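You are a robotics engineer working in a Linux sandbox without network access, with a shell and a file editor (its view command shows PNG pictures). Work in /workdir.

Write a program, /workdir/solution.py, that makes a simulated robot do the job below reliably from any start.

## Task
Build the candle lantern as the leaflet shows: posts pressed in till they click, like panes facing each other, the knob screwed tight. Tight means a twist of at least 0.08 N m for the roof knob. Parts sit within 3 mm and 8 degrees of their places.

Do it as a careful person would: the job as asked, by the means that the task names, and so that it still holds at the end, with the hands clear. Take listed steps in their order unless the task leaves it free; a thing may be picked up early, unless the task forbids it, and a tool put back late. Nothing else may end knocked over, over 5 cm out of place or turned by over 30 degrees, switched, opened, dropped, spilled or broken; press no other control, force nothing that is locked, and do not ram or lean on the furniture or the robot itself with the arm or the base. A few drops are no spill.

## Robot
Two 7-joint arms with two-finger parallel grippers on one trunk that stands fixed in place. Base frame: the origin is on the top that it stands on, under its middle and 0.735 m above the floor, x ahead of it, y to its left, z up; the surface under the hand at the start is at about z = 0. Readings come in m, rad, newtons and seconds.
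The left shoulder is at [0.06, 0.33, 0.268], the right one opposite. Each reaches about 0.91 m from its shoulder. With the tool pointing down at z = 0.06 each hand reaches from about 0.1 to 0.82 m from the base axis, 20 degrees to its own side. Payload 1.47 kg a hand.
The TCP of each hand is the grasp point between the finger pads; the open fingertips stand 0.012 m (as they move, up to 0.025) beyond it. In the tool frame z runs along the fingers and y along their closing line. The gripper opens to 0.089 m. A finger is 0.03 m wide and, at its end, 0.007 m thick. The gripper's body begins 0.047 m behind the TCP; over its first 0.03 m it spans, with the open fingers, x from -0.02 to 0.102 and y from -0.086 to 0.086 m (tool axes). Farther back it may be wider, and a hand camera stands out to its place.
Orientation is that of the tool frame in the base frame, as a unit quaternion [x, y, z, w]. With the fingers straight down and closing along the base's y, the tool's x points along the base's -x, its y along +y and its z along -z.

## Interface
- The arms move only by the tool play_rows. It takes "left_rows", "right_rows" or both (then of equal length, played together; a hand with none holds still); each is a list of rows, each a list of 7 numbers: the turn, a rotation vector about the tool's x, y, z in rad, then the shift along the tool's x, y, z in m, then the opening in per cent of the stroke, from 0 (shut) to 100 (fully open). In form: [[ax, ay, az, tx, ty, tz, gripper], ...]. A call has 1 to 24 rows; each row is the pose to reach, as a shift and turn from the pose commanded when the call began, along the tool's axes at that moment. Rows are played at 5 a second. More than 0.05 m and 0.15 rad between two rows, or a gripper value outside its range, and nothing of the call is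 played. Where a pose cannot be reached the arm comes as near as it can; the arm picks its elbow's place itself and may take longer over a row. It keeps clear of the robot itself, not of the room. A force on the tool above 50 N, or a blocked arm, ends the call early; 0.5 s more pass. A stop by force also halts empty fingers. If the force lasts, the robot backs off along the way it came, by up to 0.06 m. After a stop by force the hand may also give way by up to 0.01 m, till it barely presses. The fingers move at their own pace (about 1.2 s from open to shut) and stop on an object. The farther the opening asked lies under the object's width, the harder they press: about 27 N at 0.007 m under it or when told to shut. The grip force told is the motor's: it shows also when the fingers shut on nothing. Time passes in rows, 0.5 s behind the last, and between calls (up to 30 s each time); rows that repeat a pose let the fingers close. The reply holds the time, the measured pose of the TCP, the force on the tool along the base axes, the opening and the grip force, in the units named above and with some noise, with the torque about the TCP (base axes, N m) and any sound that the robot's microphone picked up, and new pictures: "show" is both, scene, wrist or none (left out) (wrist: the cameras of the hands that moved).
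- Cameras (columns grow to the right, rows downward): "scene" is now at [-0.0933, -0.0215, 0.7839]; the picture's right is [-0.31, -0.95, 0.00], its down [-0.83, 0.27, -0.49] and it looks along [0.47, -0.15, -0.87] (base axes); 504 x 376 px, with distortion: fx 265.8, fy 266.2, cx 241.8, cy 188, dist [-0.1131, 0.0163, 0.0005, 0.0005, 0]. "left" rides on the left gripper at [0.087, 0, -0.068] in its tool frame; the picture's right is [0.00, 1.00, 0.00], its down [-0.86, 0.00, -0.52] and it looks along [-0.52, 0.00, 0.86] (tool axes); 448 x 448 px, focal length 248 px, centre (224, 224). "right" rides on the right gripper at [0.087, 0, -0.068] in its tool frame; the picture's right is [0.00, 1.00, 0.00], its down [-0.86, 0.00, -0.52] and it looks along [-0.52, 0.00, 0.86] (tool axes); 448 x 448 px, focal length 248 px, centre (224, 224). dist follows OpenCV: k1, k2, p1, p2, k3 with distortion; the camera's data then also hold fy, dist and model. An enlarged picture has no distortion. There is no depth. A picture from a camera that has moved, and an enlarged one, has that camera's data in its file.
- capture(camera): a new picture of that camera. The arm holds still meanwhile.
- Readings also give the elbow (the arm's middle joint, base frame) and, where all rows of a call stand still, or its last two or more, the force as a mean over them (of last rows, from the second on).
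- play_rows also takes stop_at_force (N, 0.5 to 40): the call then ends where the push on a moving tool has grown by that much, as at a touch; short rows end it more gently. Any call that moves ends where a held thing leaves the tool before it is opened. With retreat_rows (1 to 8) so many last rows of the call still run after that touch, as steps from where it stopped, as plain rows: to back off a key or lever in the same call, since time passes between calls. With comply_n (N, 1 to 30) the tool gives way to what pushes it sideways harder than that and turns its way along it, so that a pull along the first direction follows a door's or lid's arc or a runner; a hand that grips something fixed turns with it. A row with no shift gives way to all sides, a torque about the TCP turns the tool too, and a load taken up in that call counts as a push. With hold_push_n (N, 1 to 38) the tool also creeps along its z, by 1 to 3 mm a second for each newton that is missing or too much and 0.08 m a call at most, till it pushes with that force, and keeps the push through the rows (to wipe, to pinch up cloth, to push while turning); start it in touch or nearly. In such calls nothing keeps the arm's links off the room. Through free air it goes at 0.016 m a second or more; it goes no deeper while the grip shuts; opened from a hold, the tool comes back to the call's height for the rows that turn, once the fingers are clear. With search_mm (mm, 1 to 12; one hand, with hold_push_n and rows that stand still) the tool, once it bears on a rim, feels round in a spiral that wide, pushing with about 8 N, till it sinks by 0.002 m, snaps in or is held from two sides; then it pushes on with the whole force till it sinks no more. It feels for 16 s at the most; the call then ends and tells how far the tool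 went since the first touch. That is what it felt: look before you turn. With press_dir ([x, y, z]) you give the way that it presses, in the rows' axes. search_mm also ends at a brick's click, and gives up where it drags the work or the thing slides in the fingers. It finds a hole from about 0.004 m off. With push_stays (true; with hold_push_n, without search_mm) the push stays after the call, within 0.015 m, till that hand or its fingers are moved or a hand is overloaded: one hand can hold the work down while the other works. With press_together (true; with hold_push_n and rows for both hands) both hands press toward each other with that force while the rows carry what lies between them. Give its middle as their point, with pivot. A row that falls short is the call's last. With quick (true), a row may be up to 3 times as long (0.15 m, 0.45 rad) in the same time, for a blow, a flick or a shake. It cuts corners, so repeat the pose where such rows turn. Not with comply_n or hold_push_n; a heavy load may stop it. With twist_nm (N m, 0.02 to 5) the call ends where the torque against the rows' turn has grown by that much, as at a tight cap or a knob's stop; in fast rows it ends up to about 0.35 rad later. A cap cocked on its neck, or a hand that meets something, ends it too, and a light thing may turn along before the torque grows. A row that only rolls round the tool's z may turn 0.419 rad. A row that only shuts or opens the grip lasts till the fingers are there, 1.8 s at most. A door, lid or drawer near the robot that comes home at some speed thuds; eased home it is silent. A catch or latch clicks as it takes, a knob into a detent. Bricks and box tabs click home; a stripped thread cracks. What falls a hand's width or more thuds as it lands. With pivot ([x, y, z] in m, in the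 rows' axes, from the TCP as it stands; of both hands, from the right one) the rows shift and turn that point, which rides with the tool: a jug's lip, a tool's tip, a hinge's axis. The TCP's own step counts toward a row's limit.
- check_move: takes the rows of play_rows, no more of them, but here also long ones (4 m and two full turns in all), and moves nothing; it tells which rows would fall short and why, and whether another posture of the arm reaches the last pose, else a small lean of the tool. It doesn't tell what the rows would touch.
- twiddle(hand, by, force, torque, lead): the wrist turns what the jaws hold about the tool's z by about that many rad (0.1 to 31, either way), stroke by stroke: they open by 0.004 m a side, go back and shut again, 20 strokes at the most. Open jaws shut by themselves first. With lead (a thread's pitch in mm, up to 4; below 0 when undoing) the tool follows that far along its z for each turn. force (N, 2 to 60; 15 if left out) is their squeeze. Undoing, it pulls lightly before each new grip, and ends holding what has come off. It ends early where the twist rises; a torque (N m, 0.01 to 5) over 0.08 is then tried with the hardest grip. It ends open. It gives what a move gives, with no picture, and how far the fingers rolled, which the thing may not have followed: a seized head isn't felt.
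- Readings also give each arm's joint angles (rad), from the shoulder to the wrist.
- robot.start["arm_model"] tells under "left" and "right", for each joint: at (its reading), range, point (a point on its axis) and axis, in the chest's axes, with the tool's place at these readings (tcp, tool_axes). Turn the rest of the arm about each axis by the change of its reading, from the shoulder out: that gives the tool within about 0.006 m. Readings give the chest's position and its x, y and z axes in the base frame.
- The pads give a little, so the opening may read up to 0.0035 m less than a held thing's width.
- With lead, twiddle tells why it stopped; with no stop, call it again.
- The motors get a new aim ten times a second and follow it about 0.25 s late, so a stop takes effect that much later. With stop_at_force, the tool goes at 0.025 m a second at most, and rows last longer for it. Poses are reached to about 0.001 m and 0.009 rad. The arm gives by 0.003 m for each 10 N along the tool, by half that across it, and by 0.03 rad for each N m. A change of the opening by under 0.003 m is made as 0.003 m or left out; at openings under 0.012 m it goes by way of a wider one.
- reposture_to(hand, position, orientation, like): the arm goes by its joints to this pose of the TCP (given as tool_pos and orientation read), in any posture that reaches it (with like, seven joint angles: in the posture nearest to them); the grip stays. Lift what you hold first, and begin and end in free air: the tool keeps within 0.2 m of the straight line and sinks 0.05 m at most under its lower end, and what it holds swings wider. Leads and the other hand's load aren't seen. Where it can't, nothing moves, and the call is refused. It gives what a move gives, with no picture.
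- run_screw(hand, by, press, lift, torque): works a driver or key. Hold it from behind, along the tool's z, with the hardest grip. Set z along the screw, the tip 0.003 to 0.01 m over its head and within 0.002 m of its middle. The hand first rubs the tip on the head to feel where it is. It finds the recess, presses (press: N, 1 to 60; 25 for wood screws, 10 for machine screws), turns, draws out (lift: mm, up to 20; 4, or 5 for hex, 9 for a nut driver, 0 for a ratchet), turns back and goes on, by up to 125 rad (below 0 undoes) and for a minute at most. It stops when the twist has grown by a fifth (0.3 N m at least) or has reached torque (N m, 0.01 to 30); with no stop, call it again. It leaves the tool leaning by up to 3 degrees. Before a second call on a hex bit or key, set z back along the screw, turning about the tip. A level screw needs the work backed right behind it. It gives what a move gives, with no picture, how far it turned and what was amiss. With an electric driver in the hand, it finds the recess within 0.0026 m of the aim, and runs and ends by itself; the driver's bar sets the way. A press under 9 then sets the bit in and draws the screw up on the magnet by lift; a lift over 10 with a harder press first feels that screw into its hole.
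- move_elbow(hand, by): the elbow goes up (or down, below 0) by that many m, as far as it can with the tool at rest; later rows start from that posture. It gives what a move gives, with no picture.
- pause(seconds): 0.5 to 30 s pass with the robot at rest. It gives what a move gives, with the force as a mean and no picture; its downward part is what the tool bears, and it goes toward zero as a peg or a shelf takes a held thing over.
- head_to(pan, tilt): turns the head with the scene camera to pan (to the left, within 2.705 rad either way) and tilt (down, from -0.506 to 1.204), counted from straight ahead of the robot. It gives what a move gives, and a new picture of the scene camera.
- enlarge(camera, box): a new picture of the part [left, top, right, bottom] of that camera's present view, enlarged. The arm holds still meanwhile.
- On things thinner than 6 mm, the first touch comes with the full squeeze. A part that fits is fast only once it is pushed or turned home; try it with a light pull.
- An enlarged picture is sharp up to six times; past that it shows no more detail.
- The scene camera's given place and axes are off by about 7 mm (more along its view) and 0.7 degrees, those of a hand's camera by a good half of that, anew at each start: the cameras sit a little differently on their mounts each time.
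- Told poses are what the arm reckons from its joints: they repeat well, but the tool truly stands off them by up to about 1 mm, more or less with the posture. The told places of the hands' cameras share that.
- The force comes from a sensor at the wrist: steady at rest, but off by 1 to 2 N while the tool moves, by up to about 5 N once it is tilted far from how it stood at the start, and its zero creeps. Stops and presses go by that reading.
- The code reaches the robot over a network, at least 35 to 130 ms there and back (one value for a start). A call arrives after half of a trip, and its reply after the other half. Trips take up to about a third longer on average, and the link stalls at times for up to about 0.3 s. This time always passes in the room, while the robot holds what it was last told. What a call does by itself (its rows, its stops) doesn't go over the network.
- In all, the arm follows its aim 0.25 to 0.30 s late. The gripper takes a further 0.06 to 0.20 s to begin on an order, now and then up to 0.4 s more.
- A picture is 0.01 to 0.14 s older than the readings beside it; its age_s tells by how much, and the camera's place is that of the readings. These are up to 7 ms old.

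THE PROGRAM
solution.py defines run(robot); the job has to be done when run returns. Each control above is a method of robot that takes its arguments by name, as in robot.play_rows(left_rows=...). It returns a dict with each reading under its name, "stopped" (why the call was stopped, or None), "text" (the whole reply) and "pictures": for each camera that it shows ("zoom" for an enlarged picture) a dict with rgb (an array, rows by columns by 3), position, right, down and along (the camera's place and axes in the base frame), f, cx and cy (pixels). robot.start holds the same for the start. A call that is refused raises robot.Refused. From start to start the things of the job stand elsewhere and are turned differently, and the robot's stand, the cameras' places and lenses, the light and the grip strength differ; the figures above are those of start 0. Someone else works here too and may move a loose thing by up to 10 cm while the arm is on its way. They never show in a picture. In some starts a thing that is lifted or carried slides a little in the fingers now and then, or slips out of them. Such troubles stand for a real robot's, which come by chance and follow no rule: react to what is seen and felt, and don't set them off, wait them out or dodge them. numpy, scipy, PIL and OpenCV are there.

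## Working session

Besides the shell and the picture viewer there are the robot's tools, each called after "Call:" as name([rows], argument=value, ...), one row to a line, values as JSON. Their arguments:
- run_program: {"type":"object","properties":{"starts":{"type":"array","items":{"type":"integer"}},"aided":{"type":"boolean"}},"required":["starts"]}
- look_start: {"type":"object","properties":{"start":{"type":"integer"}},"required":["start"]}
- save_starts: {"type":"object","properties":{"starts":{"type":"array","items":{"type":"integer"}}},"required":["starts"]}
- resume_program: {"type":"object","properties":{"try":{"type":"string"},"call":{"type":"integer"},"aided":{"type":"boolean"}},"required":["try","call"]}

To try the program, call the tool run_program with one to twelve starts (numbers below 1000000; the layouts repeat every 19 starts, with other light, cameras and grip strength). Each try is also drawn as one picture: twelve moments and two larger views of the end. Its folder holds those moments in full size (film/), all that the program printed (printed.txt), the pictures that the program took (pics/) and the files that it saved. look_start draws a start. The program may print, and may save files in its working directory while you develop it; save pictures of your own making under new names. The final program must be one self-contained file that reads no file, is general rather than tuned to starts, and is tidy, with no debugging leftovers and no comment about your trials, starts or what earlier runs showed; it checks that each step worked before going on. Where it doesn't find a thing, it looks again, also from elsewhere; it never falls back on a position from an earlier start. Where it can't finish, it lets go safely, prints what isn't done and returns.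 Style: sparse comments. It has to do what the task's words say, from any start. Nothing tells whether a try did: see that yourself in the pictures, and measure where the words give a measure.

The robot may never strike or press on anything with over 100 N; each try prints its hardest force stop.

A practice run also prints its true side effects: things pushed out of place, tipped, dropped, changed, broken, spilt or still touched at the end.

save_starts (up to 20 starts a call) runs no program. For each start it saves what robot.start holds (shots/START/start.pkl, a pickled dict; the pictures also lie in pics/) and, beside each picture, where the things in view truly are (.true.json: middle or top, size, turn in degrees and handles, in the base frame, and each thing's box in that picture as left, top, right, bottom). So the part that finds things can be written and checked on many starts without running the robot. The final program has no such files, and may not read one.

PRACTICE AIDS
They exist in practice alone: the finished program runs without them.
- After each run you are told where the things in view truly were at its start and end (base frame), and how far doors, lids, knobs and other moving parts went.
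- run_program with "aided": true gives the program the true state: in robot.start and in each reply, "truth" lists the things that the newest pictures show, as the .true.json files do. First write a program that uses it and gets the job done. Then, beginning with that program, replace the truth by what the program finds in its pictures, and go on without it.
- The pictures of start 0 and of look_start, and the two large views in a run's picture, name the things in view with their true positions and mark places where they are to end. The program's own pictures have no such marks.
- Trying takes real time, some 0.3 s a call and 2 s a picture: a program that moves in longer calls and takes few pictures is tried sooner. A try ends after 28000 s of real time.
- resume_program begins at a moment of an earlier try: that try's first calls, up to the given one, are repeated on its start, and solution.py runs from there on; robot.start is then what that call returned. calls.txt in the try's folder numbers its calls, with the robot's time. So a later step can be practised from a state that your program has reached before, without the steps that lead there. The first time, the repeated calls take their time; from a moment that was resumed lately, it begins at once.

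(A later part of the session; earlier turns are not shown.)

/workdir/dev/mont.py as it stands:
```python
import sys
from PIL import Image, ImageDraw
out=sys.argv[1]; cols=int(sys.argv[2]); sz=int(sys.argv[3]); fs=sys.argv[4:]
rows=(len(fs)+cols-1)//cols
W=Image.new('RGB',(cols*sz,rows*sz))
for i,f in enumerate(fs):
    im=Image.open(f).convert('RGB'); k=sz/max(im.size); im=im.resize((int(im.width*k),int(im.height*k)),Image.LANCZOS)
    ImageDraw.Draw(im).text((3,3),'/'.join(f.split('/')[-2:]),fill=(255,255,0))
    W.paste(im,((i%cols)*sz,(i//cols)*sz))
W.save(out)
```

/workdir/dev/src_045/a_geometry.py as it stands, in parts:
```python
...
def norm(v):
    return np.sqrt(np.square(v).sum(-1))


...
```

Call:
run_program(starts=[313,314], aided=true)

```text
start 313: the program ran to its end; ended at 1043 s after 500 calls; force stops 0; side effects: none; picture: runs/052_start313/film.png
truly, at the start (base frame, m): red candle middle [0.335, -0.05, 0.018], turned 0.0 degrees; orange lantern pane middle [0.62, -0.092, 0.059], turned 0.0 degrees; orange lantern pane middle [0.735, 0.038, 0.059], turned 0.0 degrees; white lantern pane middle [0.735, -0.092, 0.059], turned 0.0 degrees; white lantern pane middle [0.62, 0.038, 0.059], turned 0.0 degrees; lantern roof middle [0.2, -0.08, 0.035], turned 0.0 degrees; lantern post middle [0.16, 0.055, 0.071], turned 0.0 degrees; lantern post middle [0.22, 0.055, 0.071], turned 0.0 degrees; lantern post middle [0.28, 0.055, 0.071], turned 0.0 degrees; lantern post middle [0.34, 0.055, 0.071], turned 0.0 degrees; roof knob middle [0.348, 0.155, 0.016], turned -86.0 degrees; lantern base middle [0.46, -0.03, 0.022], turned 0.0 degrees; green work board middle [0.46, -0.02, 0.014], turned 0.0 degrees
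truly, at the end (base frame, m): red candle middle [0.46, -0.03, 0.038], turned 15.0 degrees; orange lantern pane middle [0.46, -0.072, 0.079], turned 0.0 degrees; orange lantern pane middle [0.806, -0.049, 0.011], turned -129.0 degrees; white lantern pane middle [0.735, -0.093, 0.058], turned 0.0 degrees; white lantern pane middle [0.62, 0.038, 0.059], turned 0.0 degrees; lantern roof middle [0.2, -0.08, 0.035], turned 0.0 degrees; lantern post middle [0.418, 0.011, 0.077], turned 0.0 degrees; lantern post middle [0.418, -0.073, 0.077], turned 0.0 degrees; lantern post middle [0.502, 0.012, 0.077], turned 0.0 degrees; lantern post middle [0.502, -0.072, 0.077], turned 0.0 degrees; roof knob middle [0.348, 0.155, 0.016], turned -86.0 degrees
Trying again: the orange pane slipped out.
Trying again: no hand can get at the orange pane.
Trying again: no hand can get at the orange pane.
Trying again: no hand can get at the orange pane.
Trying again: no hand can get at the orange pane.
Trying again: no hand can get at the orange pane.
Trying again: no hand can get at the orange pane.
Trying again: no hand can get at the orange pane.
Trying again: no hand can get at the orange pane.
Trying again: no hand can get at the orange pane.
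Trying again: no hand can get at the orange pane.
Trying again: no hand can get at the orange pane.
Stopped: the orange pane could not be fitted.
Not done: orange pane, white pane, white pane, roof, knob.

start 314: the program ran to its end; ended at 1261 s after 634 calls; force stops 0; side effects: none; picture: runs/052_start314/film.png
truly, at the start (base frame, m): red candle middle [0.152, 0.22, 0.009], turned -38.0 degrees; orange lantern pane middle [0.62, -0.092, 0.059], turned 0.0 degrees; orange lantern pane middle [0.735, 0.038, 0.059], turned 0.0 degrees; white lantern pane middle [0.735, -0.092, 0.059], turned 0.0 degrees; white lantern pane middle [0.62, 0.038, 0.059], turned 0.0 degrees; lantern roof middle [0.2, -0.08, 0.035], turned 0.0 degrees; lantern post middle [0.16, 0.055, 0.071], turned 0.0 degrees; lantern post middle [0.22, 0.055, 0.071], turned 0.0 degrees; lantern post middle [0.28, 0.055, 0.071], turned 0.0 degrees; lantern post middle [0.34, 0.055, 0.071], turned 0.0 degrees; roof knob middle [0.325, -0.13, 0.025], turned 0.0 degrees; lantern base middle [0.46, -0.03, 0.022], turned 0.0 degrees; green work board middle [0.46, -0.02, 0.014], turned 0.0 degrees; lantern leaflet middle [0.763, 0.275, 0.133], turned 2.0 degrees
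truly, at the end (base frame, m): red candle middle [0.459, -0.031, 0.038], turned -83.0 degrees; orange lantern pane middle [0.46, 0.012, 0.079], turned 0.0 degrees; orange lantern pane middle [0.46, -0.072, 0.079], turned 0.0 degrees; white lantern pane middle [0.418, -0.03, 0.079], turned -90.0 degrees; white lantern pane middle [0.502, -0.03, 0.079], turned -90.0 degrees; lantern roof middle [0.46, -0.03, 0.155], turned 1.0 degrees; lantern post middle [0.418, -0.072, 0.077], turned -90.0 degrees; lantern post middle [0.502, -0.072, 0.077], turned -90.0 degrees; lantern post middle [0.502, 0.012, 0.077], turned 0.0 degrees; lantern post middle [0.418, 0.012, 0.077], turned 0.0 degrees; roof knob middle [0.46, -0.03, 0.187], turned 12.0 degrees
Trying again: play_rows was refused: row 1 steps farther than a row can; nothing moved.
Trying again: the right arm was stopped: stopped in row 20 (left hand): the arm was blocked (arm near the other arm); the commanded pose is now the measured one.
Trying again: the right hand fell short of [0.17 0.2  0.09].
Trying again: the candle was not found.
The lantern is built.
```

```bash
cd /workdir && cp dev/final_045.py solution.py; grep -vE '^\s*[0-9]+\s+[0-9]+\s+(find|feel|hold|press|ease|plans|seat)' runs/052_start313/log.txt | awk '/PART orange/{c++} c>=1' | cut -c1-230 | head -48
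```

```text
 403  510 PART orange pane 
 415  520    found orange pane p [620.6 -90.    9.1] rv [ 2.4 -0.1 -0.3] support 0.74 TRUE off [ 0.5 -0.1 -0.4] tilt 2
 415  520       sketch k021_find_orange_pane
 415  521   plan orange pane left cost 0.77 final p [-1.8  0.  80.9] rv [179.5  -0.   13.5] -> base p [ -0. -42.  20.] rv [ 0.  0. -0.]
 423  526    confirm orange pane moved 0.4 support 0.70 p [620.9 -90.1   8.9] rv [ 2.3 -0.1 -0.4]
 423  526       sketch k022_confirm_orange_pane
 429  530    at grasp [ 0.07  0.38  0.31  0.08 -0.33  0.36] [ 0.    0.2   0.3  -0.04  0.01  0.02]
 430  531    gripped 0.0032 24.9 [-0.6   1.5   0.5   0.05 -0.05  0.12]
 438  542    in hand orange pane [-0.16  0.77 -0.05 -0.11  0.19  0.47 -0.15  1.21 -0.29] support 0.57 0.57
 438  542    guide [ 0.6   0.37  0.13 -0.   -0.    0.02] support 0.48 p [460.8 -30.8   9.1] rv [-0.  -0.  -0.3]
 438  542       sketch k023_hand_orange_pane
 462  581    lowered [-0.3  -0.29  0.14  0.28  0.38  0.05] [-0.7   0.    4.9  -0.03 -0.01  0.01] 
 467  590    confirm orange pane moved 0.4 support 0.79 p [460.5 -73.   29. ] rv [-0.1 -0.1 -0.2]
 467  590       sketch k024_confirm_orange_pane
 467  590 PART orange pane 
 482  603    found orange pane p [735.7  40.2   9.1] rv [ 2.7 -0.1 -0.6] support 0.75 TRUE off [ 0.6 -0.1 -0.4] tilt 2
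 482  603       sketch k025_find_orange_pane
 482  604   plan orange pane left cost 1.35 final p [-1.8  0.  80.9] rv [179.5  -0.   13.5] -> base p [ 0. 42. 20.] rv [ 0.  0. -0.]
 490  610    confirm orange pane moved 0.5 support 0.71 p [735.9  40.2   9.2] rv [ 2.5 -0.1 -0.4]
 490  610       sketch k026_confirm_orange_pane
 496  614    at grasp [ 0.24  0.28  0.71  0.05  0.24 -0.17] [-0.1   0.    0.   -0.02 -0.02  0.01]
 497  616    gripped 0.0027 25.0 [-0.2   1.   -0.1   0.01 -0.04  0.02]
 504  626 TROUBLE the orange pane slipped out
 549  668    found white pane p [620.8  39.6   9.2] rv [ 2.8 -0.2 -0.6] support 0.53 TRUE off [ 0.6 -0.8 -0.4] tilt 2
 549  670    found white pane p [735.2 -91.8  11. ] rv [ 3.  -0.3  0.3] support 0.40 TRUE off [-0.  -1.4  2.4] tilt 4
 549  671    found roof p [200.  -79.2   9.8] rv [-0.1 -0.7 -0.2] support 0.54 TRUE off [-0.4  0.9  0.8] tilt 0
 549  674    found knob p [348.6 156.1   0.5] rv [ 3.2  1.  25. ] support 0.47 TRUE off [ 1.1  0.3 -0. ] tilt 0
 549  678    slant 0.18
 549  678    found orange pane p [843.9 -81.7  12. ] rv [ 44.9 -97.2 -96.8] support 0.71 TRUE off [-0.2 -1.1  1.2] tilt 90
 549  681    slant -0.18
 549  681    found orange pane p [843.7 -81.7  12.3] rv [ 44.6 -97.2 -96.8] support 0.71 TRUE off [-0.4 -1.1  1.5] tilt 90
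 549  683    slant -0.18
 549  683    found orange pane p [843.7 -81.7  12.3] rv [ 44.6 -97.2 -96.8] support 0.71 TRUE off [-0.4 -1.   1.5] tilt 90
 578  706    slant 0.00
 578  706    found orange pane p [844.9 -79.9  11.1] rv [ 45.8 -97.4 -96.8] support 0.67 TRUE off [ 0.7  0.5 -0. ] tilt 90
 578  706       sketch k027_find_orange_pane
 578  715 TROUBLE no hand can get at the orange pane
 596  730    slant 0.00
 596  730    found orange pane p [845.1 -79.7  10.9] rv [ 45.9 -96.9 -97.3] support 0.66 TRUE off [0.8 0.7 0.1] tilt 90
 596  730       sketch k028_find_orange_pane
 596  739 TROUBLE no hand can get at the orange pane
 650  786    found white pane p [620.8  39.4   9.2] rv [ 2.6 -0.3 -0.7] support 0.53 TRUE off [ 0.6 -0.9 -0.3] tilt 2
 650  788    found white pane p [735.1 -91.9  11.3] rv [ 3.  -0.6  0. ] support 0.41 TRUE off [-0.4 -1.5  2.7] tilt 4
 650  789    found roof p [199.9 -79.1   9.5] rv [-0.1 -0.4 -0.1] support 0.55 TRUE off [-0.2  0.9  0.5] tilt 0
 650  792    found knob p [348.2 156.8   0.9] rv [ 5.7  1.1 24.8] support 0.47 TRUE off [0.8 0.4 0.3] tilt 0
 650  796    slant 0.16
 650  796    found orange pane p [843.6 -81.8  12.4] rv [ 44.3 -96.9 -96.9] support 0.69 TRUE off [-0.5 -1.2  1.9] tilt 90
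 650  798    slant -0.16
```

```bash
cd /workdir && grep -vE '^\s*[0-9]+\s+[0-9]+\s+(find|feel|hold|press|ease|seat)' runs/052_start314/log.txt | awk '/PART candle/{c=1} /PART post/{c=0} c' | cut -c1-200 | head -70
```

```text
 120  176 PART candle 
 169  209    found candle p [152.5 220.2   0.2] rv [0.  0.3 6.4] support 0.48 TRUE off [ 0.5  0.2 -0.3] tilt 0
 169  209       sketch k001_find_candle
 169  209    plans fit 0.01 [None, None]
 169  209    plans fit 0.004 [None, None]
 169  210    plans set down 0.01 [5.0, 3.87]
 169  210   plan candle right cost 3.87 STAGE set down p [ 3.7 -6.4 33.9] rv [-147.2   85.    22.2] -> table p [315. -25.   9.] rv [0. 0. 0.]
 194  229    confirm candle moved 0.1 support 0.81 p [152.5 220.2   0.3] rv [0.1 0.1 6.4]
 194  229       sketch k002_confirm_candle
 199  233    at grasp [ 0.26 -0.14 -0.11  0.09  0.25  0.2 ] [-0.1   0.   -0.1   0.01 -0.02  0.  ]
 201  235    gripped 0.038 18.1 [ 0.    0.    0.2   0.02 -0.02  0.  ]
 204  240 TROUBLE play_rows was refused: row 1 steps farther than a row can; nothing moved
 208  245    in hand candle [-0.5   0.03 -0.25 -0.11 -0.29 -0.1   0.08  0.    0.  ] support 0.61 0.61
 208  245       sketch k003_hand_candle
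 219  257    lowered [-0.14  0.56  0.26 -0.11 -0.19 -0.03] [-0.1  -1.    5.1   0.01 -0.05 -0.01] 
 228  266 TROUBLE the right arm was stopped: stopped in row 20 (left hand): the arm was blocked (arm near the other arm); the commanded pose is now the measured one
 230  268 TROUBLE the right hand fell short of [0.17 0.2  0.09]
 274  308    found post p [279.8  56.5  10. ] rv [0.3 0.3 3.3] support 0.36 TRUE off [ 0.1  1.3 -1. ] tilt 0
 274  316    found post p [220.4  56.9  10.3] rv [0.7 0.1 0.7] support 0.29 TRUE off [ 0.5  1.2 -0.7] tilt 0
 274  327    found post p [340.5  56.   11.8] rv [-0.  -0.1  3.7] support 0.32 TRUE off [0.3 1.1 0.8] tilt 0
 274  338    found post p [155.1  57.1 129. ] rv [172.1  50.    1.1] support 0.31 TRUE off [-3.9  1.5 -1.9] tilt 0
 274  341    found orange pane p [621.3 -91.2   9.9] rv [ 1.5 -1.1 -0.6] support 0.51 TRUE off [ 0.3 -0.5  0.4] tilt 2
 274  342    found orange pane p [737.   39.3  10.1] rv [ 2.  -1.7 -0.3] support 0.46 TRUE off [ 0.6 -0.4  0.6] tilt 2
 274  345    found white pane p [620.9  40.    9.7] rv [ 2.1 -0.3 -0.3] support 0.48 TRUE off [0.6 0.2 0.2] tilt 2
 274  348    found white pane p [735.  -90.5   9.7] rv [ 2.2  0.1 -0.6] support 0.48 TRUE off [ 0.1 -0.4  0.1] tilt 2
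 274  350    found roof p [199.8 -78.9   9.3] rv [ 0.  -0.3 -0.1] support 0.54 TRUE off [-0.3  1.1  0.3] tilt 0
 274  352    found knob p [ 323.9 -129.2    9.8] rv [ 0.6  3.2 -6.5] support 0.48 TRUE off [-0.2  0.6  0.3] tilt 0
 274  353    found candle p [153.1 220.6   2.1] rv [ -4.3  -4.6 -13.8] support 0.44 TRUE off [0.6 2.3 1.5] tilt 0
 274  354    found candle p [153.7 220.    2.5] rv [ -4.9  -5.9 -13.9] support 0.44 TRUE off [1.  1.8 1.9] tilt 0
 274  355    found candle p [153.5 220.2   2.3] rv [ -4.3  -5.6 -19.8] support 0.44 TRUE off [0.8 1.9 1.7] tilt 0
 331  394       sketch k004_find_candle
 331  394 TROUBLE the candle was not found
 372  430    found post p [279.8  56.5   9.9] rv [0.3 0.3 2.4] support 0.36 TRUE off [ 0.1  1.3 -1.1] tilt 0
 372  435    found post p [220.9  56.8  11.1] rv [ 0.5 -0.   1.1] support 0.28 TRUE off [0.8 1.2 0.1] tilt 0
 372  440    found post p [340.3  56.   11.9] rv [-0.  -0.   3.8] support 0.30 TRUE off [0.2 1.  0.9] tilt 0
 372  443    found post p [155.3  57.4 129.2] rv [172.1  49.2   1.3] support 0.30 TRUE off [-3.6  1.7 -1.8] tilt 0
 372  446    found orange pane p [621.2 -91.4   9.7] rv [ 1.3 -1.1 -0.4] support 0.49 TRUE off [ 0.3 -0.6  0.2] tilt 2
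 372  448    found orange pane p [737.2  39.4  10.2] rv [ 2.1 -1.7 -0.5] support 0.47 TRUE off [ 0.7 -0.4  0.6] tilt 2
 372  450    found white pane p [621.   39.9  10.1] rv [ 2.1 -0.4 -0.5] support 0.47 TRUE off [0.7 0.1 0.5] tilt 2
 372  454    found white pane p [735.8 -90.9   9.7] rv [ 2.  -0.5 -0.5] support 0.44 TRUE off [ 0.4 -0.7  0.2] tilt 2
 372  455    found roof p [200.  -78.9   9.6] rv [ 0.1 -0.5 -0. ] support 0.53 TRUE off [-0.3  1.   0.6] tilt 0
 372  458    found knob p [ 322.2 -128.4   10.3] rv [ 4.4  6.8 18.9] support 0.46 TRUE off [-0.8  0.7  0.6] tilt 0
 372  459    found candle p [197.7 189.6   1.9] rv [-5.5 -2.  26. ] support 0.44 TRUE off [1.2 2.3 1.4] tilt 0
 372  460    found candle p [198.1 189.    2.4] rv [-6.7 -2.9 26. ] support 0.44 TRUE off [1.5 1.8 1.8] tilt 0
 372  461    found candle p [197.6 189.6   1.9] rv [ -4.5  -3.6 -12.3] support 0.44 TRUE off [1.1 2.3 1.4] tilt 0
 429  500    found candle p [196.3 188.8   0.1] rv [ -0.    0.3 -18.2] support 0.59 TRUE off [ 0.3  0.8 -0.4] tilt 0
 429  500       sketch k005_find_candle
 429  500    plans fit 0.01 [None, 1.88]
 429  500   plan candle right cost 1.88 final p [ 0.  0. 31.] rv [142.8 109.6  -0. ] -> base p [ 0.  0. 20.] rv [  0.   0. -60.]
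 433  503    confirm candle moved 0.7 support 0.85 p [196.5 189.    0.6] rv [ -0.1   0.  -18.2]
 433  503       sketch k006_confirm_candle
 437  505    at grasp [ 0.14 -0.17 -0.49 -0.03 -0.07 -0.08] [ 0.   -0.1   0.1   0.02  0.01  0.01]
 438  506    gripped 0.0377 18.2 [-0.1  -0.1   0.4   0.02  0.01  0.  ]
 448  517    in hand candle [ 0.13  0.33 -0.02 -0.15 -0.1   0.   -0.02  0.    0.  ] support 0.79 0.79
 448  517    guide [-0.07 -0.09  0.17  0.    0.   -0.23] support 0.64 p [460.3 -30.    9.2] rv [ 0.   0.  -0.5]
 448  517       sketch k007_hand_candle
 454  524    lowered [ 0.4   0.38  0.41 -0.04 -0.04 -0.05] [-1.7  -1.2   5.9  -0.07  0.08  0.01] 
 459  530    confirm candle moved 0.9 support 0.77 p [459.8 -30.4  29.7] rv [ -0.1   0.1 -60.5]
 459  530       sketch k008_confirm_candle
```

```bash
cd /workdir && awk '$2>190 && $2<235' runs/052_start314/calls.txt | tr '\n' ';'; echo; cat dev/t44.py; cat dev/res.py | head -40; cat dev/hook_resume.py; cat dev/ed.py
```

```text
77 193.4 s play_rows;78 194.4 s play_rows;79 194.5 s enlarge;80 195.6 s play_rows;81 197.8 s play_rows;82 199.4 s play_rows;83 201.2 s play_rows;84 202.8 s play_rows;85 204.6 s play_rows;86 205.5 s play_rows;87 207.9 s play_rows;88 208.9 s play_rows;89 209.0 s enlarge;90 210.1 s play_rows;91 210.9 s play_rows;92 211.8 s play_rows;93 212.6 s play_rows;94 213.4 s play_rows;95 214.2 s play_rows;96 215.1 s play_rows;97 215.9 s play_rows;98 216.7 s play_rows;99 217.5 s play_rows;100 218.3 s play_rows;101 219.2 s play_rows;102 220.0 s play_rows;103 221.2 s play_rows;104 222.6 s play_rows;105 228.7 s play_rows;106 230.5 s play_rows;
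from data import *
import dv,sys; dv._B['level']=0
from multiprocessing import Pool
def one(a):
    r,k,name=a; b,V,d=restored(f'{r}/{k}',int(r.split('start')[1])); sc=b.scene; t=time.time()
    part=min((p for p in sc.parts if p.name==name and p.seat is None),key=lambda p:norm((p.pose-d['poses'][0])[:3,3])); seats=sc.free_seats(part); out=[r,k,name,part.middle.round(3)]
    for _ in range(4):
        try: plan=choose_plan(sc,b.hands,part,seats)
        except Trouble as e: out.append('NONE'); break
        pick=part.pose@plan.grasp; part.pose=plan.host.pose@plan.place
        out+=['>',plan.aim,plan.hand.side,'%.1f'%plan.cost,'lean %d'%(180-np.degrees(tilt_of(pick))),part.middle.round(3),'tilt %d'%np.degrees(tilt_of(part.pose))]
        if plan.aim==HAND_OVER:
            sc.giver.pose=plan.place@plan.grasp; sc.giver.shape=gripper(plan.width)
            p=first_plan(sc,part,[next(ways_onward(sc,[h for h in b.hands if h is not plan.hand],part,seats))]); sc.giver.pose=None
            out+=['w %d'%(plan.width/MM),'slant %d'%np.degrees(np.arccos(abs(plan.grasp[1,2]))),'taker' if p else 'NO TAKER']
        if plan.aim in (FIT,HAND_OVER): break
    return ' '.join(map(str,out+[round(time.time()-t),'s']))
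L=[('028_start201','k033','white pane'),('028_start202','k040','white pane'),('028_start204','k029','orange pane'),('028_start200','k046','orange pane'),('028_start208','k029','orange pane'),('028_start209','k028','orange pane'),('028_start204','k047','knob'),('028_start204','k050','knob'),('028_start201','k046','knob'),('028_start208','k068','knob')]
if __name__=='__main__':
    if len(sys.argv)>1: L=[tuple(a.split(',')) for a in sys.argv[1:]]
    with Pool(2) as p: print('\n'.join(p.map(one,L,1)))
"""res.py RUN SKETCH: writes dev/hook_resume.py, which restores the scene as it was at that sketch"""
import sys,base64,zlib
from data import *
run_,k=sys.argv[1:3]; n=int(run_.split('start')[1])
S=pickle.load(open(f'/workdir/shots/{n}/start.pkl','rb'))
for p in S['pictures'].values(): p['rgb']=np.zeros_like(p['rgb'])
cal={}
for f in sorted(glob.glob(f'/workdir/runs/{run_}/k*.pkl')):
    d=pickle.load(open(f,'rb'))
    for v in d['views']:
        for side,h in zip(('left','right'),d['hands']):
            if norm(toolpose(h,side)[:3,3]-v['tool'][:3,3])<6e-3: cal.setdefault(side,(v['mount'],v['cast'],v['tool'][:3,3]-toolpose(h,side)[:3,3]))
print({k:v[2] for k,v in cal.items()})
st=dict(start=S,cal=cal,first=kload(run_+'/k001')[1]['scene'],scene=kload(run_+'/'+k)[1]['scene'])
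open('/workdir/dev/hook_resume.py','w').write('''
import base64,zlib
_S=_pickle.loads(zlib.decompress(base64.b64decode(%r)))
_run=run
class _Proxy:
    def __init__(s,r): s.r=r; s.start=_S['start']
    def __getattr__(s,n): return getattr(s.r,n)
def run(robot):
    def hook(b):
        sc=b.scene; L=[sc.board,sc.leaflet,sc.base,*sc.parts]
        for t,(p,lost,seat) in zip(L,_S['first']): t.pose,t.lost=p,lost
        sc.note_holders()
        for t,(p,lost,seat) in zip(L,_S['scene']):
            t.pose,t.lost=p,lost
            if t in sc.parts: t.seat=seat; t.fastened|=seat is not None
        for h in b.hands:
            h.reply={**h.reply,**robot.start}; h.mount[:],h.cast[:],h.offset=_S['cal'][h.side]
        b.unseen=[]; b.survey=lambda:None; attempt=b.attempt
        b.attempt=lambda part: attempt(part) if part.seat is None else None
    _B['hook']=hook
    _run(_Proxy(robot))
''' % base64.b64encode(zlib.compress(pickle.dumps(st))))

import base64,zlib
_S=_pickle.loads(zlib.decompress(base64.b64decode(b'eJzt2AuYjdX+OPDBUMpxFF0R56Qol4bJrY5eIjsm0vUoSYPNjMPMYOQSkVxrVLSly6mjI8WppHupvFS6KYkoFbnfTy45uon/ntkzpRzy/I/f5f9/Pp/Hs+fd7/qud33Xd601e7ZhyROvL51UYEisRl7JvrnpfXJj+ZdH9c3NzsmJdo21zUvOjQ7IjbXfXjwpKTezV/S8qil1Uo7pGe2W2yk3O7tnp5zsvudV7ZBSJ7Vxg0a14m31UhvVy/+ZWi+lfsdEXHafzGhWbnpuZnZWQWhKrap1819SCl9S6hYGdsmOh3XJ7dQtu0+XaFFo0UthTK/sXvGHHaSxf2bX3IyCDBs1apS41b1Pet+coiem1KmbuNsjOzMrt2p6Vvee0fz069Y5N7Vuraq1U+o0rN+w4Gej+Nt6dermzyn+rn69evk516+fGn9br05q/dTCAaM9O2f3TyTTMLVxfir140MnfjboeEyfzO4Zv6rTufXPTS14Zkqjxg0LCtagQd2iyMOpVCLyN0qVCDpYrRKtvyxW4t4B1Urc/lW58meRmMO5BXNOadwgP9HGjRoksqyf/65eyrkFxarfuGHRiPtVq3G9RL1TUxJVa5Aan1qXjGjf3KrxSmX+XIH4nBNDFVzkl6th46LI9AEF6XQoqFEipl5iirUK+9b7uYCF9wrrEL/bseMxGdH0rlVz0rNqVc3N7JlfqNoFC5kf07hhg46x+OaPb/lYJKlQ3u9+sfFjHWM1IsGyaM3Fb6SXjwQLhlzdc1eVP0SCj289PmvSuHbRvHK/3v8FPYqeFgm2F178fKdd5zaLdkzfE807/sAT8cvOB1xE847d74T8ZvB+JyYWCV545d63Vw9vVpjxftsg3vbyffnuzzvugKOTKMDudTc0G9vwkki4sXH7cp3bLI6Em7aMPO2ly7ZGmhbLv7FoZyRc+Vx+W9tI8O2yE0fXLF4mMqd4fJ4/bOhVlEjB3kg875ktlZrXmjooEqy8+MTtpca9HL+oe+amAR/vjeaV/eWJSsQvL9+07SPT5kbCF3bHWva95dNI8NFR76R1fL9rNO+4A87V4a9A+X9z0n6zqmX2P3m/vWD7ncT9FuG4Aw7jfqtw/IFHMlGGL97P90EknF5Q4daR4KW7c1/tcfP3kWDfW49te/CZ2pEgd9CqyIwKN0WCr5tPvKVUteWROcmJpp9y2W8dXrx7+aTdNf8SCRcXdV+dvLl13glt4uvwy6OaiD+1wer4ytWOhEUXwUdntDzm0UtS4mv884HNjy0ILyp9eHZh+E91KWguunvAEkX/fVWL4qLx7H55rguyC5+ZWfXNB6auiQTbzu96baUnjo7mHZ2T2SW3X594SolPvy7RrGjB5dE/zSvvxK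x+vXIG1onvgj7ROr369czNTO/TJ31gLK9Mpz7R+Nbom9unX5fc2N2xvJIFkbG8o7K6JkLujqUljYw1L9Y5Njp2eaxGWrG0EiNjGefmleyaOzAnmt+leLdGsbFjEq0l8or9Kda2bdvW++IKXtKScmOdxzY/Ofv4W+e89/Dz4axWZYrXHH1jGA6p3Kh7i01BLN6cV7Jg1WIZqRkN8kfLaLT/WE3jvV8/6cwrSk55Jqw+eezMVZu2hUX1Kuid3DW7f9YhOq/eNPGZMr03h5XfXRc88uWMoPR3k7s/u3lVmBg6vWd2VvdD9H7vjQufzFyxKhgz8trFr655JGw3blLW8bduTvQu1i0Wadq7bLd8ecW7DIi/y2qc2OHFuwyMv+s+rCDPeJHy3/WuULC54xln9v130y2ZGLNGvf61/1Bl16vhvL3P3LRz5l3Bnuk7FrXp3PSnn7+Yfsle2V2jPWN5pfqkd81Mj1+UTO8e7dQ3ftimJU5OXok+3TsfOFqbAcXafBuf5+hYRpO84v3q7r+Ig//dIl4454mjkwAAAAAAAAAAAAAAAAAAAAAAAAAAAAAAAAAAAAAAAAAAAAAAAAAAAAAAAAAAAAAAAAAAAAAAAAAAAAAAAAAAAAAAAAAAAAAAAAAAAAAAAAAAAAAAAAAAAAAAAAAAAAAAAAAAAAAAAAAAAAAAAAAAAAAAAAAAAAAAAAAAAAAAAAAAAAAAAAAAAAAAAAAAAAAAAAAAAAAAAAAAAAAAAAAAAAAAAAAAAAAAAAAAAAAAAAAAAAAAAAAAAAAAAAAAAAAAAAAAAAAAAAAAAAAAAAAAAAAAAAAAAAAAAAAAAAAAAAAAAAAAAAAAAAAAAAAAAAAAAAAAAAAAAAAAAAAAAAAAAAAAAAAAAAAAAAAAAAAAAAAAAAAAAAAAAAAAAAAAAAAAAAAAAAAAAAAAAAAAAAAAAAAAAAAAAAAAAAAAAAAAAAAAAAAAAAAAAAAAAAAAAAAAAAAAAAAAAAAAAAAAAAAAAAAAAAAAAAAAAAAAAAAAAAAAAAAAAAAAAAAAAAAAAAAAAAAAAAAAAAAAAAAAAAAAAAAAAAAAAAAAAAAAAAAAAAAAAAAAAAAAAAAAAAAAAAAAAAAAAAAAAAAAAAAAAAAAAAAAAAAAAAAAAAAAAAAAAAAAAAAAAAAAAAAAAAAAAAAAAAAAAAAAAAAAAAAAAAAAAAAAAAAAAAAAAAAAAAAAAAAAAAAAAAAAAAAAAAAAAAAAAAAAAAAAAAAAAAAAAAAAAAAAAAAAAACA/z0mdi6WuIjlxjr3yyvZJ7N7Rm5sSKxG3tE52X0zczOzs2IZqRkN0pJGxjIajY5dHquRViytRPxN07HNT16UtKJ46ds+CY75ZEpOk2NeDJ+4/fOMpOwlQf7Dip518N5vz3ppXKntLcNEAtuD2s0rbVndoHVY0Du5a3b/Qw39cc3oKavbbwn2TN+xqE3ndsHT7f5yf/+/riwcOr1ndlb3Q/Quik6vd1XK2dNTw8KnFQydcW2kaXapbvnyincZEIs07ZnIMP5u4H7vSqZ3j3bqG4sEDz5Tu+zVyadkZBwwXps5+f/SSoyOZWSPvTAppfR//wIDAAAAAAAAAAAAAAAAAAAAAAAAAAAAAAAAAAAAAAAAAAAAAAAAAAAAAAAAAAAAAAAAAAAAAAAAAAAAAAAAAAAAAAAAAAAAAAAAAAAAAAAAAAAAAAAAAAAAAAAAAAAAAAAAAAAAAAAAAAAAAAAAAAAAAAAAAAAAAAAAAAAAAAAAAAAAAAAAAAAAAAAAAAAAAAAAAAAAAAAAAAAAAAAAAAAAAAAAAAAAAAAAAAAAAAAAAAAAAAAAAAAAAAAAAAAAAAAAAAAAAAAAAAAAAAAAAAAAAAAAAAAAAAAAAAAAAAAAAAAAAAAAAAAAAAAAAAAAAAAAAAAAAAAAAAAAAAAAAAAAAAAAAAAAAAAAAAAAAAAAAAAAAAAAAAAAAAAAAAAAAAAAAAAAAAAAAAAAAAAAAAAAAAAAAAAAAAAAAAAAAAAAAAAAAAAAAAAAAAAAAAAAAAAAAAAAAAAAAAAAAAAAAAAAAAAAAAAAAAAAAAAAAAAAAAAAAAAAAAAAAAAAAAAAAAAAAAAAAAAAAAAAAAAAAAAAAAAAAAAAAAAAAAAAAAAAAAAAAAAAAAAAAAAAAAAAAAAAAAAAAAAAAAAAAAAAAAAAAAAAAAAAAAAAAAAAAAAAAAAAAAAAAAAAAAAAAAAAAAAAAAAAAAAAAAAAAAAAAAAAAAAAAAAAAAAAAAAAAAAAAAAAAAAAAAAAAAAAAAAAAAAAAAAAAAAAAAAAAAAAAAAAAAAAAAAAAAAAAAAAAAAAAAAAAAAAAAAAAAAAAAAAAAAAAAAAAAAA8F9iYnqxxEUsN9a5X15yz2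i33NiQWI28o3Oy+2bmZmZnxTJSMxqkJY2MZTQaHbs8ViOtWFqJ+JumY5ufXO3lPaN3fb44aP5k5orety0Izs9ZMGbRik+D/GflleyT2T0j9xC9Y7tLdbr3kqvCxPjbg9rNK21Z3eDsRO/krtn9DzX0zkVtOpdrvyWYMH/oxeGQNkHj5965cfbfVhYOnd4zO6v7IXoXRRf1LnxamN8749pI0+xS3fLlFe8yIBZp2jORYfzdwP3elUzvHu3UNxYJ7v/b7Bvfea5xRsYB47WZk/8vrcToWEb22AuTUkr/968vAAAAAAAAAAAAAAAAAAAAAAAAAAAAAAAAAAAAAAAAAAAAAAAAAAAAAAAAAAAAAAAAAAAAAAAAAAAAAAAAAAAAAAAAAAAAAAAAAAAAAAAAAAAAAAAAAAAAAAAAAAAAAAAAAAAAAAAAAAAAAAAAAAAAAAAAAAAAAAAAAAAAAAAAAAAAAAAAAAAAAAAAAAAAAAAAAAAAAAAAAAAAAAAAAAAAAAAAAAAAAAAAAAAAAAAAAAAAAAAAAAAAAAAAAAAAAAAAAAAAAAAAAAAAAAAAAAAAAAAAAAAAAAAAAAAAAAAAAAAAAAAAAAAAAAAAAAAAAAAAAAAAAAAAAAAAAAAAAAAAAAAAAAAAAAAAAAAAAAAAAAAAAAAAAAAAAAAAAAAAAAAAAAAAAAAAAAAAAAAAAAAAAAAAAAAAAAAAAAAAAAAAAAAAAAAAAAAAAAAAAAAAAAAAAAAAAAAAAAAAAAAAAAAAAAAAAAAAAAAAAAAAAAAAAAAAAAAAAAAAAAAAAAAAAAAAAAAAAAAAAAAAAAAAAAAAAAAAAAAAAAAAAAAAAAAAAAAAAAAAAAAAAAAAAAAAAAAAAAAAAAAAAAAAAAAAAAAAAAAAAAAAAAAAAAAAAAAAAAAAAAAAAAAAAAAAAAAAAAAAAAAAAAAAAAAAAAAAAAAAAAAAAAAAAAAAAAAAAAAAAAAAAAAAAAAAAAAAAAAAAAAAAAAAAAAAAAAAAAAAAAAAAAAAAAAAAAAAAAAAAAAAAAAAAAAAAAAAAAAAAAAAAAAAAAAAAAAAAP8lJu47LXERy4117tcvr3R6n16demV3jfaMDYnVyHgg/pJXPD031jFWIxLs3rh9RPp32yPhxvM/qD+t/cBIuGnbF39tMz0p0rTYnyu8PD+jVSRc+dKst8vNPysSfPt5w3fv33RGZE7xhZsfytqSE80r2Sc9q3s0/1H5T5tzdHaL8WeNuSvStPAiWnA3qd7V++ae8GWkadLAJWun3Fo9evDY8B8Lvvr9n55dF2la+qJXi03JOudQsd+Pztxaa200fvezYa263dTpILHxLHOyM7Nyi7IMZrx02ZaRp70UCZacln9VJVJUuejhNE/OzmzRvVHlSLBye6lx8cpEgvnNJ95SqtryRPMz7/35sVGvV483t+x7yyef/ysSLMg574ebxxf2XrLz+E/6nrwnEiyaMeTqnruqRILF1V85Z+vVSw+reVn62m+iP94ef+aN7zzXuH25SPBu/o3bPo9PMjl9QGbfojkWpfzzRbh9/0lse7rDny94vEEkmDvr+vrB4K9+NceX2g9ssmxol0i4bl7yLdlJmZFwQ7OqHeac2jDRvCY+sV2jf4xfzC7IIxJ++dllpyw4KrEC4frbeq/IfLJ5JFj//LG/r/5KSiQYf27y5tZ5JyR6r3/+i7eCCsfHL27PL9wZkeDqRCUTva+65N5OpXbHImHLovoWZR7NK9W3Z2bXaMEsxyZE80rkdslJ7OVlXcZEY09dGq/OoN/fdc8r90WCf6yKzKgwaFU0r3RudnbPTukDoj9VqKgekbD59LNTrqqX/tPIiTSK7haNHgla7pdlUJRl0d2f6xvtl5Gbf87mFcR98cYlp942b24knF5yyEnDF4+I1/b5MWsytscv9s1r/pc7HygfCfrcO+bb9Ed/Fwm+brb81D9sbhCZk/x2xciI08tFM97+332yMhb++kyFhz5TB2meVnlIePHQ9+PNI9oUO2/ClPj+f+Xet1cPb5ZofnHU62cOezD+m2jxW49te/CZ2vHmtXfEN1mPRPOnG0o89eKmcpFwzuAR+XsrEnzYfvUp0ZofH1bz8uP+urLf7h8j4Qurt1RqXmtqJHh9x/QfNvS8PT69ZQc9TsH+xyn8fMGyE0fXLB4Jti4ak3/cfzm98NF4W5lWsyLhxOf7bn62+8Px87e7Zo8NS7onmlf+tf/9f2n3dCTYcs2zCwePeCES9m3a9pFpc69KJLgpvpfvfXtNJFjxVZcqt5UuEQmXbg3j5zco7H3XvknVcq+M976h2diGafGd2LRzm0U7pu9J9G6XePNvfhFEM1bvd44y1iaqUb5g6J+rEXbMX5r5E6IZ6399coJTG+QH1Y6E7f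YfsejuTyfnl2t9iIT6xT+tSnRJL/icin+0ZHbPyI1lpGY0SEsaGctoNDp2eaxGWrG05LTkUbGMJnnFuzWKjR2TuFsio1nbtm1b74sreElLin/2jW0+bP7W0rfv3rctmHxH90mD1jQPjzvq7DnHnJwRDC3fYmqZjK7BsaeVP2ZkiebBNeMGdJkej8tae9RbNe8eHtwxZOuWYFWPIFryk91Xnp4RPnXVzsbNJgwP76wy8/HJ8bivvjmq/Lz6HYOkQ9oe5H8EHziDEiNjPSoUS0oa2/zkyZFVg9aOvTUs6jLs9X/VuO6m3PA3OyZVeGDmx6+nxjtOaJn82SlBUqsy/5xaq17BiKNjeck9o93+0+INPvvUL76JT/b80zstrPfZ9UHqx10unbLohmDgP/uXuvP7dsG1c9esqbHj+nDcOWU/2BWPqzXmw/C6ZdGgTbWTptzVpVnwzmN7jjnhnRvCizN6XzZwVTT8+r3s0/Lj9s7dEnuyXsv/oHi1EjXYeNlLp3XsP/mn4t1w5+v/2nj9hN/uWFi8oLB4YdKItX9fsbp5mChev7yS3TL79C34g+E/q+Dln73bfF98xv986B8XnJ6TFsw/c+2+oa+ue+2p3m9dsPiW5cGixP2wKO6+ptk/nL7skdeWXD5m/YQNsbD/k7v3Nnx1XZPan0/oNPP0qU32FdgW5DzY+LkfBy1scjgVHNt29MH2QY+LCsoxrNywSntf3rstWFKsz8zjy04Iq4zp8tDVtd97bfTaazuXqbAx+DhxPyiKO2nt7xq9mv1pk8y9xZ+asWNhcOvJN1//zKXvNml/6zNXfDL909eKho+/vHPlkpMuOEJp3tjvlXb5s39qaJ0r2gxqHVy0qEvzXpm9Xov2HHr1tYOWB3MT98P+hXGvfjg+dcXLzzUZc2HXe5YU+1t4wsQmgx/a2avJzhs2nfDky8/9lOa/Wlw7blLW8MPaj4eRZkb1zkuHjIr/zjkxueELu+eFC0t3eqHR7iuCMWcm3/f1+PeCitXKnzFh97xgZYkF5/aPx921aNB99y7JCB77/d4/vtjjtWDfAxnVzku5Lqy1cdpFX87pFt5489gF+cdmc6sFZU895dYjleaQPpMy8hfz05OGt9xZ4s6gYbjww4Z3DA/uvqnKyomrPgqmNi5WOWnVHeFZ54SDP43HHVVy0edLzrs53HrrWS+XGPJE0On2Nzac8c7wcHKHUTs7/2NI0HvwHR/kxNM8OmP80r+9M+KIpTloxVvXfLctWLus7Pm5y6cEV1VoNnrUOaOCE6qf/fDosu8HNS9o++EZC6eE77fpv3poPG7WE28N7H/preFHSTe9ecrDTwSxPfM2fbR5VHj6vXd//Hj28ODypWVfrB5P809Tk9d9PH7kkUrzjWnlv+378bZg2IzLUi+6blZ4bOUh5cJLLwqvev3kfu+/uiQYm9Ww+fHXzQoebLFuZ7d43Pzb5nWfvKdXuLPjKeef1eqJoME9OR1avdUuOHZXrUU3RHoFX/71/lt2xNMcdvOJF3125RFb9K3VLux83J5twYPdim+YPfuhoGWdWnWqXjQ0eCu28Y/Z17wZfPNY4/mDZj0UXpsy6ZLW8bgZY6rUr3hl53DkMVtKvXntE8Fdm94ct3300LDHNd2r9+h9Q3BLsd1/fy2e5tY5rXc9nXbEFr3elOs+3xvfc7dceMI9T6fmBt8nfTjwrJw7wmrTr8qJrloT9K1+adKWMv3Cex8t89rJ8eF3p7YZ8NGYvPDY6knnb5r2YnjHyA9atUy7I2jRLGv3N0/lBevf3vP2JfHntajWcGDDukcszQHtf6i5LV6lzLdfW7721d7B2N0XVJ857YFw5+qJLTqP2xAsrldvQrmv+oXrx3fsvye+Ny9ocnRQpeeU8Oa7+nfMvfKRoNNL0cq9BjwQlKu9vmPDIVOCb/uMWVrpm/xqrhq0+NQxRyrN614o1+aLH7cFrSZ2m5EycXjQaN31068YNDG8slT6tN+tXxP0vGz7sS0bjQifXdp2QyyeZs8X5vxl0N+mhBXS1895YdojQUanBW0+P3VikPXD08UvfXlKMOrEH4fV/nZbMG33jKVzfzfqSKX5YNnHB1eKp3nFzFc6zPrdxHBvzdQFV9cfH+564J0em2MbgqFvHV/+2+MmBm8Ub92+eXwxH0/Lab9vXatg2uTt0T9sezGsesl3tc5IGR881OnzeWf99fLw9sGX1PskHtd1waTcsbWO2KK3e3br+vy/ijo89fyHPWvWDiu9eN6K4Olu4QmlNva+bMq7wXspjfs+9XrN4MLldc7aHo976dTFZe95Lzu8Znf9kyNTngt/nxJrm/xst6B96RtLX/FudjDzyV5nbYzHJe98uM5HwRE76Y3rjr228YStwdFNOk5595UvwuX9Zv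WaXuXvQd1Bc1956OulwZkVd0xqvfCLYH7d/s36jd0aVDl1wq2tKj0Wdtt0edl7S70T1K5Yuf2gM0aHl713z66U+U8Eyas2bxi+c1sw6Ifhdc64r+lhpxnNK9m3SzQr+v//H1NP/r/xx1Rhmn/ukLPm+/jsRyw5sW7LEzsH361/7tte33332sPn1/6g8oDlwZjE/bAo7q7z9228ocrSJm2yz0suV/Fv4eDtz55w257vmtTudcInU9Yuea1Y4fDHlF9aY9eW//yPqcI0Txs1uOJtvRYGUyuMmD3qn18FPxSm+WT1mgVpFt4PKxfGjS9Ms2SH1II019x158acUhubdF/4aG6Dp75pUrxw+GKnnXLd59sfPLw0fyPHsaXunjvkroXBSeHFkeUbvzrgmYX3w6K4Q4+ZlFRUypsqzIh/O4wdVo7/1+t93pQpt62qsPKg6z27SdrkSx4cHRxsvRsVr7i36mPjj0ghi2J/3bviOcurlbplavDrZx66/ee4PdN3LGrTediRKeSIT35ZqKJCNqjc+L7ryq8MCu+HYwrjigpZKjrwD9eMeyasnihgk6KCFhXyi6xGR7iQM189dKG2h7+M+6n9py/U/6WFPNiOvOju9d2Hv/vZQXfko7O3fj9m78F3ZK22d/7437Qjw18/81ft/7M78oLRx40c8NZnB92Rm8494566txx8Ry6Y9cQRLuRBd2RhIf+Hd2SlKovX7T7xq2DqHR8PmX/PwvCcjAqDjj3//WDFDzfWGzR3VVDq6+9GDb1kflDxnBaj73//ibDihjd/DBpsC2duCfZ1XDY9mLJjV8Ubv1sYtN76SbFJn30VPPpIZs7rsS5B2bw2xXfMPrxf5IfxmXjp3btXrd2zJrhx8vwW5y2YHzzV7qSNK5I2BsM3zXj5zQUbgnkbe/w4etb6oFy5aek5KxcEt1e5/9Sss9aFTfu06TRu74vBczceNbfpWx+Hx3bObdehxVfB1VtWlhg4tVfYIfu+4s0HTDpSaX529bL3Popvx6PaXxDe9nSH8IYfIs3S0gaF9f5x0Qnlzl0bJI0s26Lj4vTggWP++HjJjduC6PXlLrztrmeD6+Z8Xa/3qinB9w37Zp4+c2Bw744Hrms//tnwhfsbX/rlhm1BuTYdn+7T4z//5l6YZt7kZu9/G/877PjUnevCtLyweL9xWyvNHRrOPi9ScW3ehuCRnbdP7rv69mD2TSc9dF/8y95Dg1dVPHHffeHVP6S0vSznxTA5+fqRb94zLHghes3fY6vvC868+PWjK8e/xmw8rfiw1JZHLM3Prim3Mv9/sh9KHfzkpMVXhXkNnl/w2J3RoNqz1TbcEf/asa59k9ZV518VlDl56Kgf43GnnHxPo3V1WgVX9X7p0lH3Pxde+O2fPpg/Php+u+rLN4Ye1yqsVHlz5W/jce3WV1lxcYv//GtHYZopXff9scykbUHaTY9vXXbFm+Efbnq12JCpd4YVZ38WrbB3adD1hUZNd138ZtCj2n0fzrhnW3B5q1MGDm81MXx4XrmFZyS9EwzbuuGMU5LuDkZUWrF09i0TghGtczs2jVez6uNbbh07rs7hf+3oV+f/AAYV034=')))
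_run=run
class _Proxy:
    def __init__(s,r): s.r=r; s.start=_S['start']
    def __getattr__(s,n): return getattr(s.r,n)
def run(robot):
    def hook(b):
        sc=b.scene; L=[sc.board,sc.leaflet,sc.base,*sc.parts]
        for t,(p,lost,seat) in zip(L,_S['first']): t.pose,t.lost=p,lost
        sc.note_holders()
        for t,(p,lost,seat) in zip(L,_S['scene']):
            t.pose,t.lost=p,lost
            if t in sc.parts: t.seat=seat; t.fastened|=seat is not None
        for h in b.hands:
            h.reply={**h.reply,**robot.start}; h.mount[:],h.cast[:],h.offset=_S['cal'][h.side]
        b.unseen=[]; b.survey=lambda:None; attempt=b.attempt
        b.attempt=lambda part: attempt(part) if part.seat is None else None
    _B['hook']=hook
    _run(_Proxy(robot))
def sub(f,a,b,n=1):
    f='/workdir/src/'+f; s=open(f).read(); assert s.count(a)>=1,(f,a); open(f,'w').write(s.replace(a,b) if n==0 else s.replace(a,b,n))
def span(f,a,b,new):
    f='/workdir/src/'+f; s=open(f).read(); i=s.index(a); j=s.index(b,i) if b else len(s); open(f,'w').write(s[:i]+new+s[j:])
```

```bash
cd /workdir && P=runs/046_start313/pics; python dev/mont.py v/a.png 3 448 $P/303_zoom.png $P/306_zoom.png $P/309_zoom.png; grep -h "gripped 0.00" runs/0[34]*/log.txt | python3 -c "
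import sys,re,numpy as np
A=[]
for l in sys.stdin:
    v=re.findall(r'-?\d+\.?\d*',l.split('gripped')[1]); A.append([float(x) for x in v])
A=np.array(A); m=np.linalg.norm(A[:,5:8],axis=1); f=np.linalg.norm(A[:,2:5],axis=1)
print(len(A)); print('moment pct',np.percentile(m,[50,80,90,95,99,100]).round(2)); print('force',np.percentile(f,[50,80,90,95,99,100]).round(1)); print('width',np.percentile(A[:,0],[50,80,90,95,99,100]))
"; grep -h "gripped 0.0[1-9]" runs/0[34]*/log.txt | python3 -c "
import sys,re,numpy as np
A=[]
for l in sys.stdin:
    v=re.findall(r'-?\d+\.?\d*',l.split('gripped')[1]); A.append([float(x) for x in v])
A=np.array(A)
for lo,hi in ((0.01,0.021),(0.021,0.033),(0.033,0.05),(0.05,0.09)):
    B=A[(A[:,0]>lo)&(A[:,0]<hi)]; m=np.linalg.norm(B[:,5:8],axis=1); f=np.linalg.norm(B[:,2:5],axis=1)
    print(lo,len(B),'moment',np.percentile(m,[50,80,90,95,99,100]).round(2),'force',np.percentile(f,[50,80,90,95,99,100]).round(1))
"
```

```text
126
moment pct [0.12 0.18 0.23 0.3  0.48 0.7 ]
force [1.1 1.7 2.  2.4 3.5 4.4]
width [0.0028   0.003    0.0032   0.003275 0.0033   0.0059  ]
0.01 164 moment [0.07 0.11 0.14 0.16 0.19 0.22] force [0.6 0.9 1.1 1.3 1.5 1.9]
0.021 50 moment [0.11 0.16 0.21 0.27 0.33 0.35] force [1.  1.7 2.2 2.6 3.2 3.5]
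0.033 31 moment [0.05 0.09 0.15 0.17 0.18 0.18] force [0.7 1.1 1.2 1.7 2.5 2.6]
0.05 29 moment [0.12 0.21 0.22 0.24 0.27 0.28] force [3.1 3.7 4.7 5.9 7.1 7.4]
```

View /workdir/v/a.png

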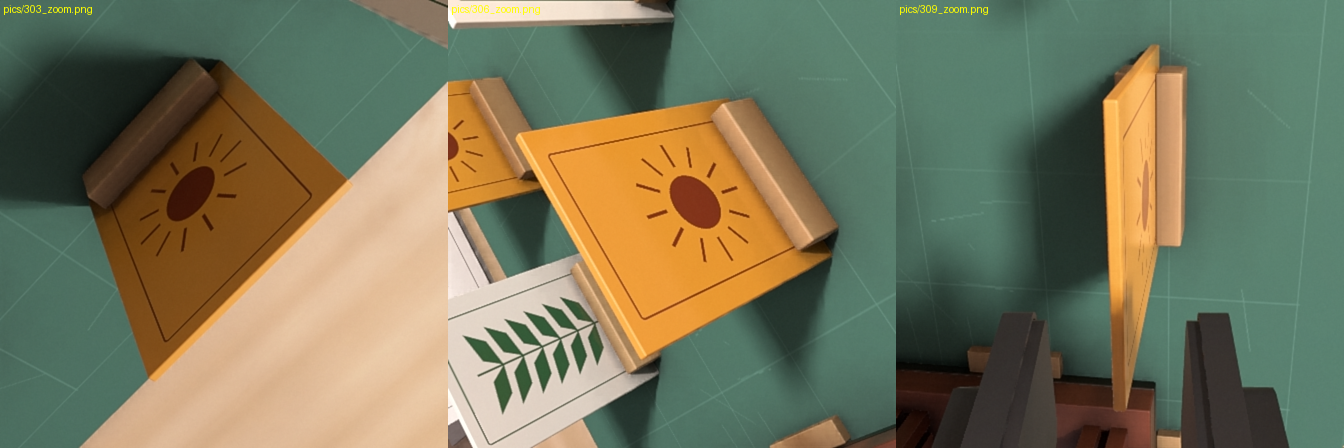

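```bash
cd /workdir && cat > solution.py <<'E'
def run(robot):
    print(repr(robot.start.get("stopped")))
    print("\n".join(l for l in robot.start["text"].splitlines() if not l.startswith(("chest", "head")) and not any(k in l for k in ("orientation", "width", "grasp_f", "moment")))[:1300])
E
```

```text
(no output)
```

Call:
resume_program(try="052_start314", call=85)

```text
start 314: the program ran to its end; ended at 205 s after 0 calls; force stops 0; side effects: lantern light is still touched; picture: runs/053_start314/film.png
truly, at the start (base frame, m): red candle middle [0.152, 0.22, 0.009], turned -38.0 degrees; orange lantern pane middle [0.62, -0.092, 0.059], turned 0.0 degrees; orange lantern pane middle [0.735, 0.038, 0.059], turned 0.0 degrees; white lantern pane middle [0.735, -0.092, 0.059], turned 0.0 degrees; white lantern pane middle [0.62, 0.038, 0.059], turned 0.0 degrees; lantern roof middle [0.2, -0.08, 0.035], turned 0.0 degrees; lantern post middle [0.16, 0.055, 0.071], turned 0.0 degrees; lantern post middle [0.22, 0.055, 0.071], turned 0.0 degrees; lantern post middle [0.28, 0.055, 0.071], turned 0.0 degrees; lantern post middle [0.34, 0.055, 0.071], turned 0.0 degrees; roof knob middle [0.325, -0.13, 0.025], turned 0.0 degrees; lantern base middle [0.46, -0.03, 0.022], turned 0.0 degrees; green work board middle [0.46, -0.02, 0.014], turned 0.0 degrees; lantern leaflet middle [0.763, 0.275, 0.133], turned 2.0 degrees
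truly, at the end (base frame, m): red candle middle [0.151, 0.224, 0.114], turned -38.0 degrees; orange lantern pane middle [0.62, -0.092, 0.059], turned 0.0 degrees; orange lantern pane middle [0.735, 0.038, 0.059], turned 0.0 degrees; white lantern pane middle [0.735, -0.092, 0.059], turned 0.0 degrees; white lantern pane middle [0.62, 0.038, 0.059], turned 0.0 degrees; lantern roof middle [0.2, -0.08, 0.035], turned 0.0 degrees; lantern post middle [0.16, 0.055, 0.071], turned 0.0 degrees; lantern post middle [0.22, 0.055, 0.071], turned 0.0 degrees; lantern post middle [0.28, 0.055, 0.071], turned 0.0 degrees; lantern post middle [0.34, 0.055, 0.071], turned 0.0 degrees; roof knob middle [0.325, -0.13, 0.025], turned 0.0 degrees; green work board middle [0.46, -0.02, 0.014], turned 0.0 degrees; lantern base middle [0.46, -0.03, 0.022], turned 0.0 degrees
None
time: 204.6
left_tool_pos: [0.3396, 0.4702, 0.3411]
left_contact_force: [-0.3, 0.1, -0.2]
left_joint angles: [-0.257, -0.452, -0.456, 2.161, 0.314, 1.604, 1.168]
left_elbow: [-0.029, 0.3309, 0.5521]
right_tool_pos: [0.1559, 0.2185, 0.1406]
right_contact_force: [0.1, 0.0, -0.2]
right_joint angles: [0.81, 0.311, 0.55, 2.039, 0.134, 0.644, 2.154]
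right_elbow: [0.1309, -0.2149, 0.533]
right hand out of reach, approached as far as the arm can: row 4 (row 4: the arm would meet the other arm; short by 0.031 m and 0.0 rad)
right joints allow a turn about the tool's z of: [1.047, 0.0]
```

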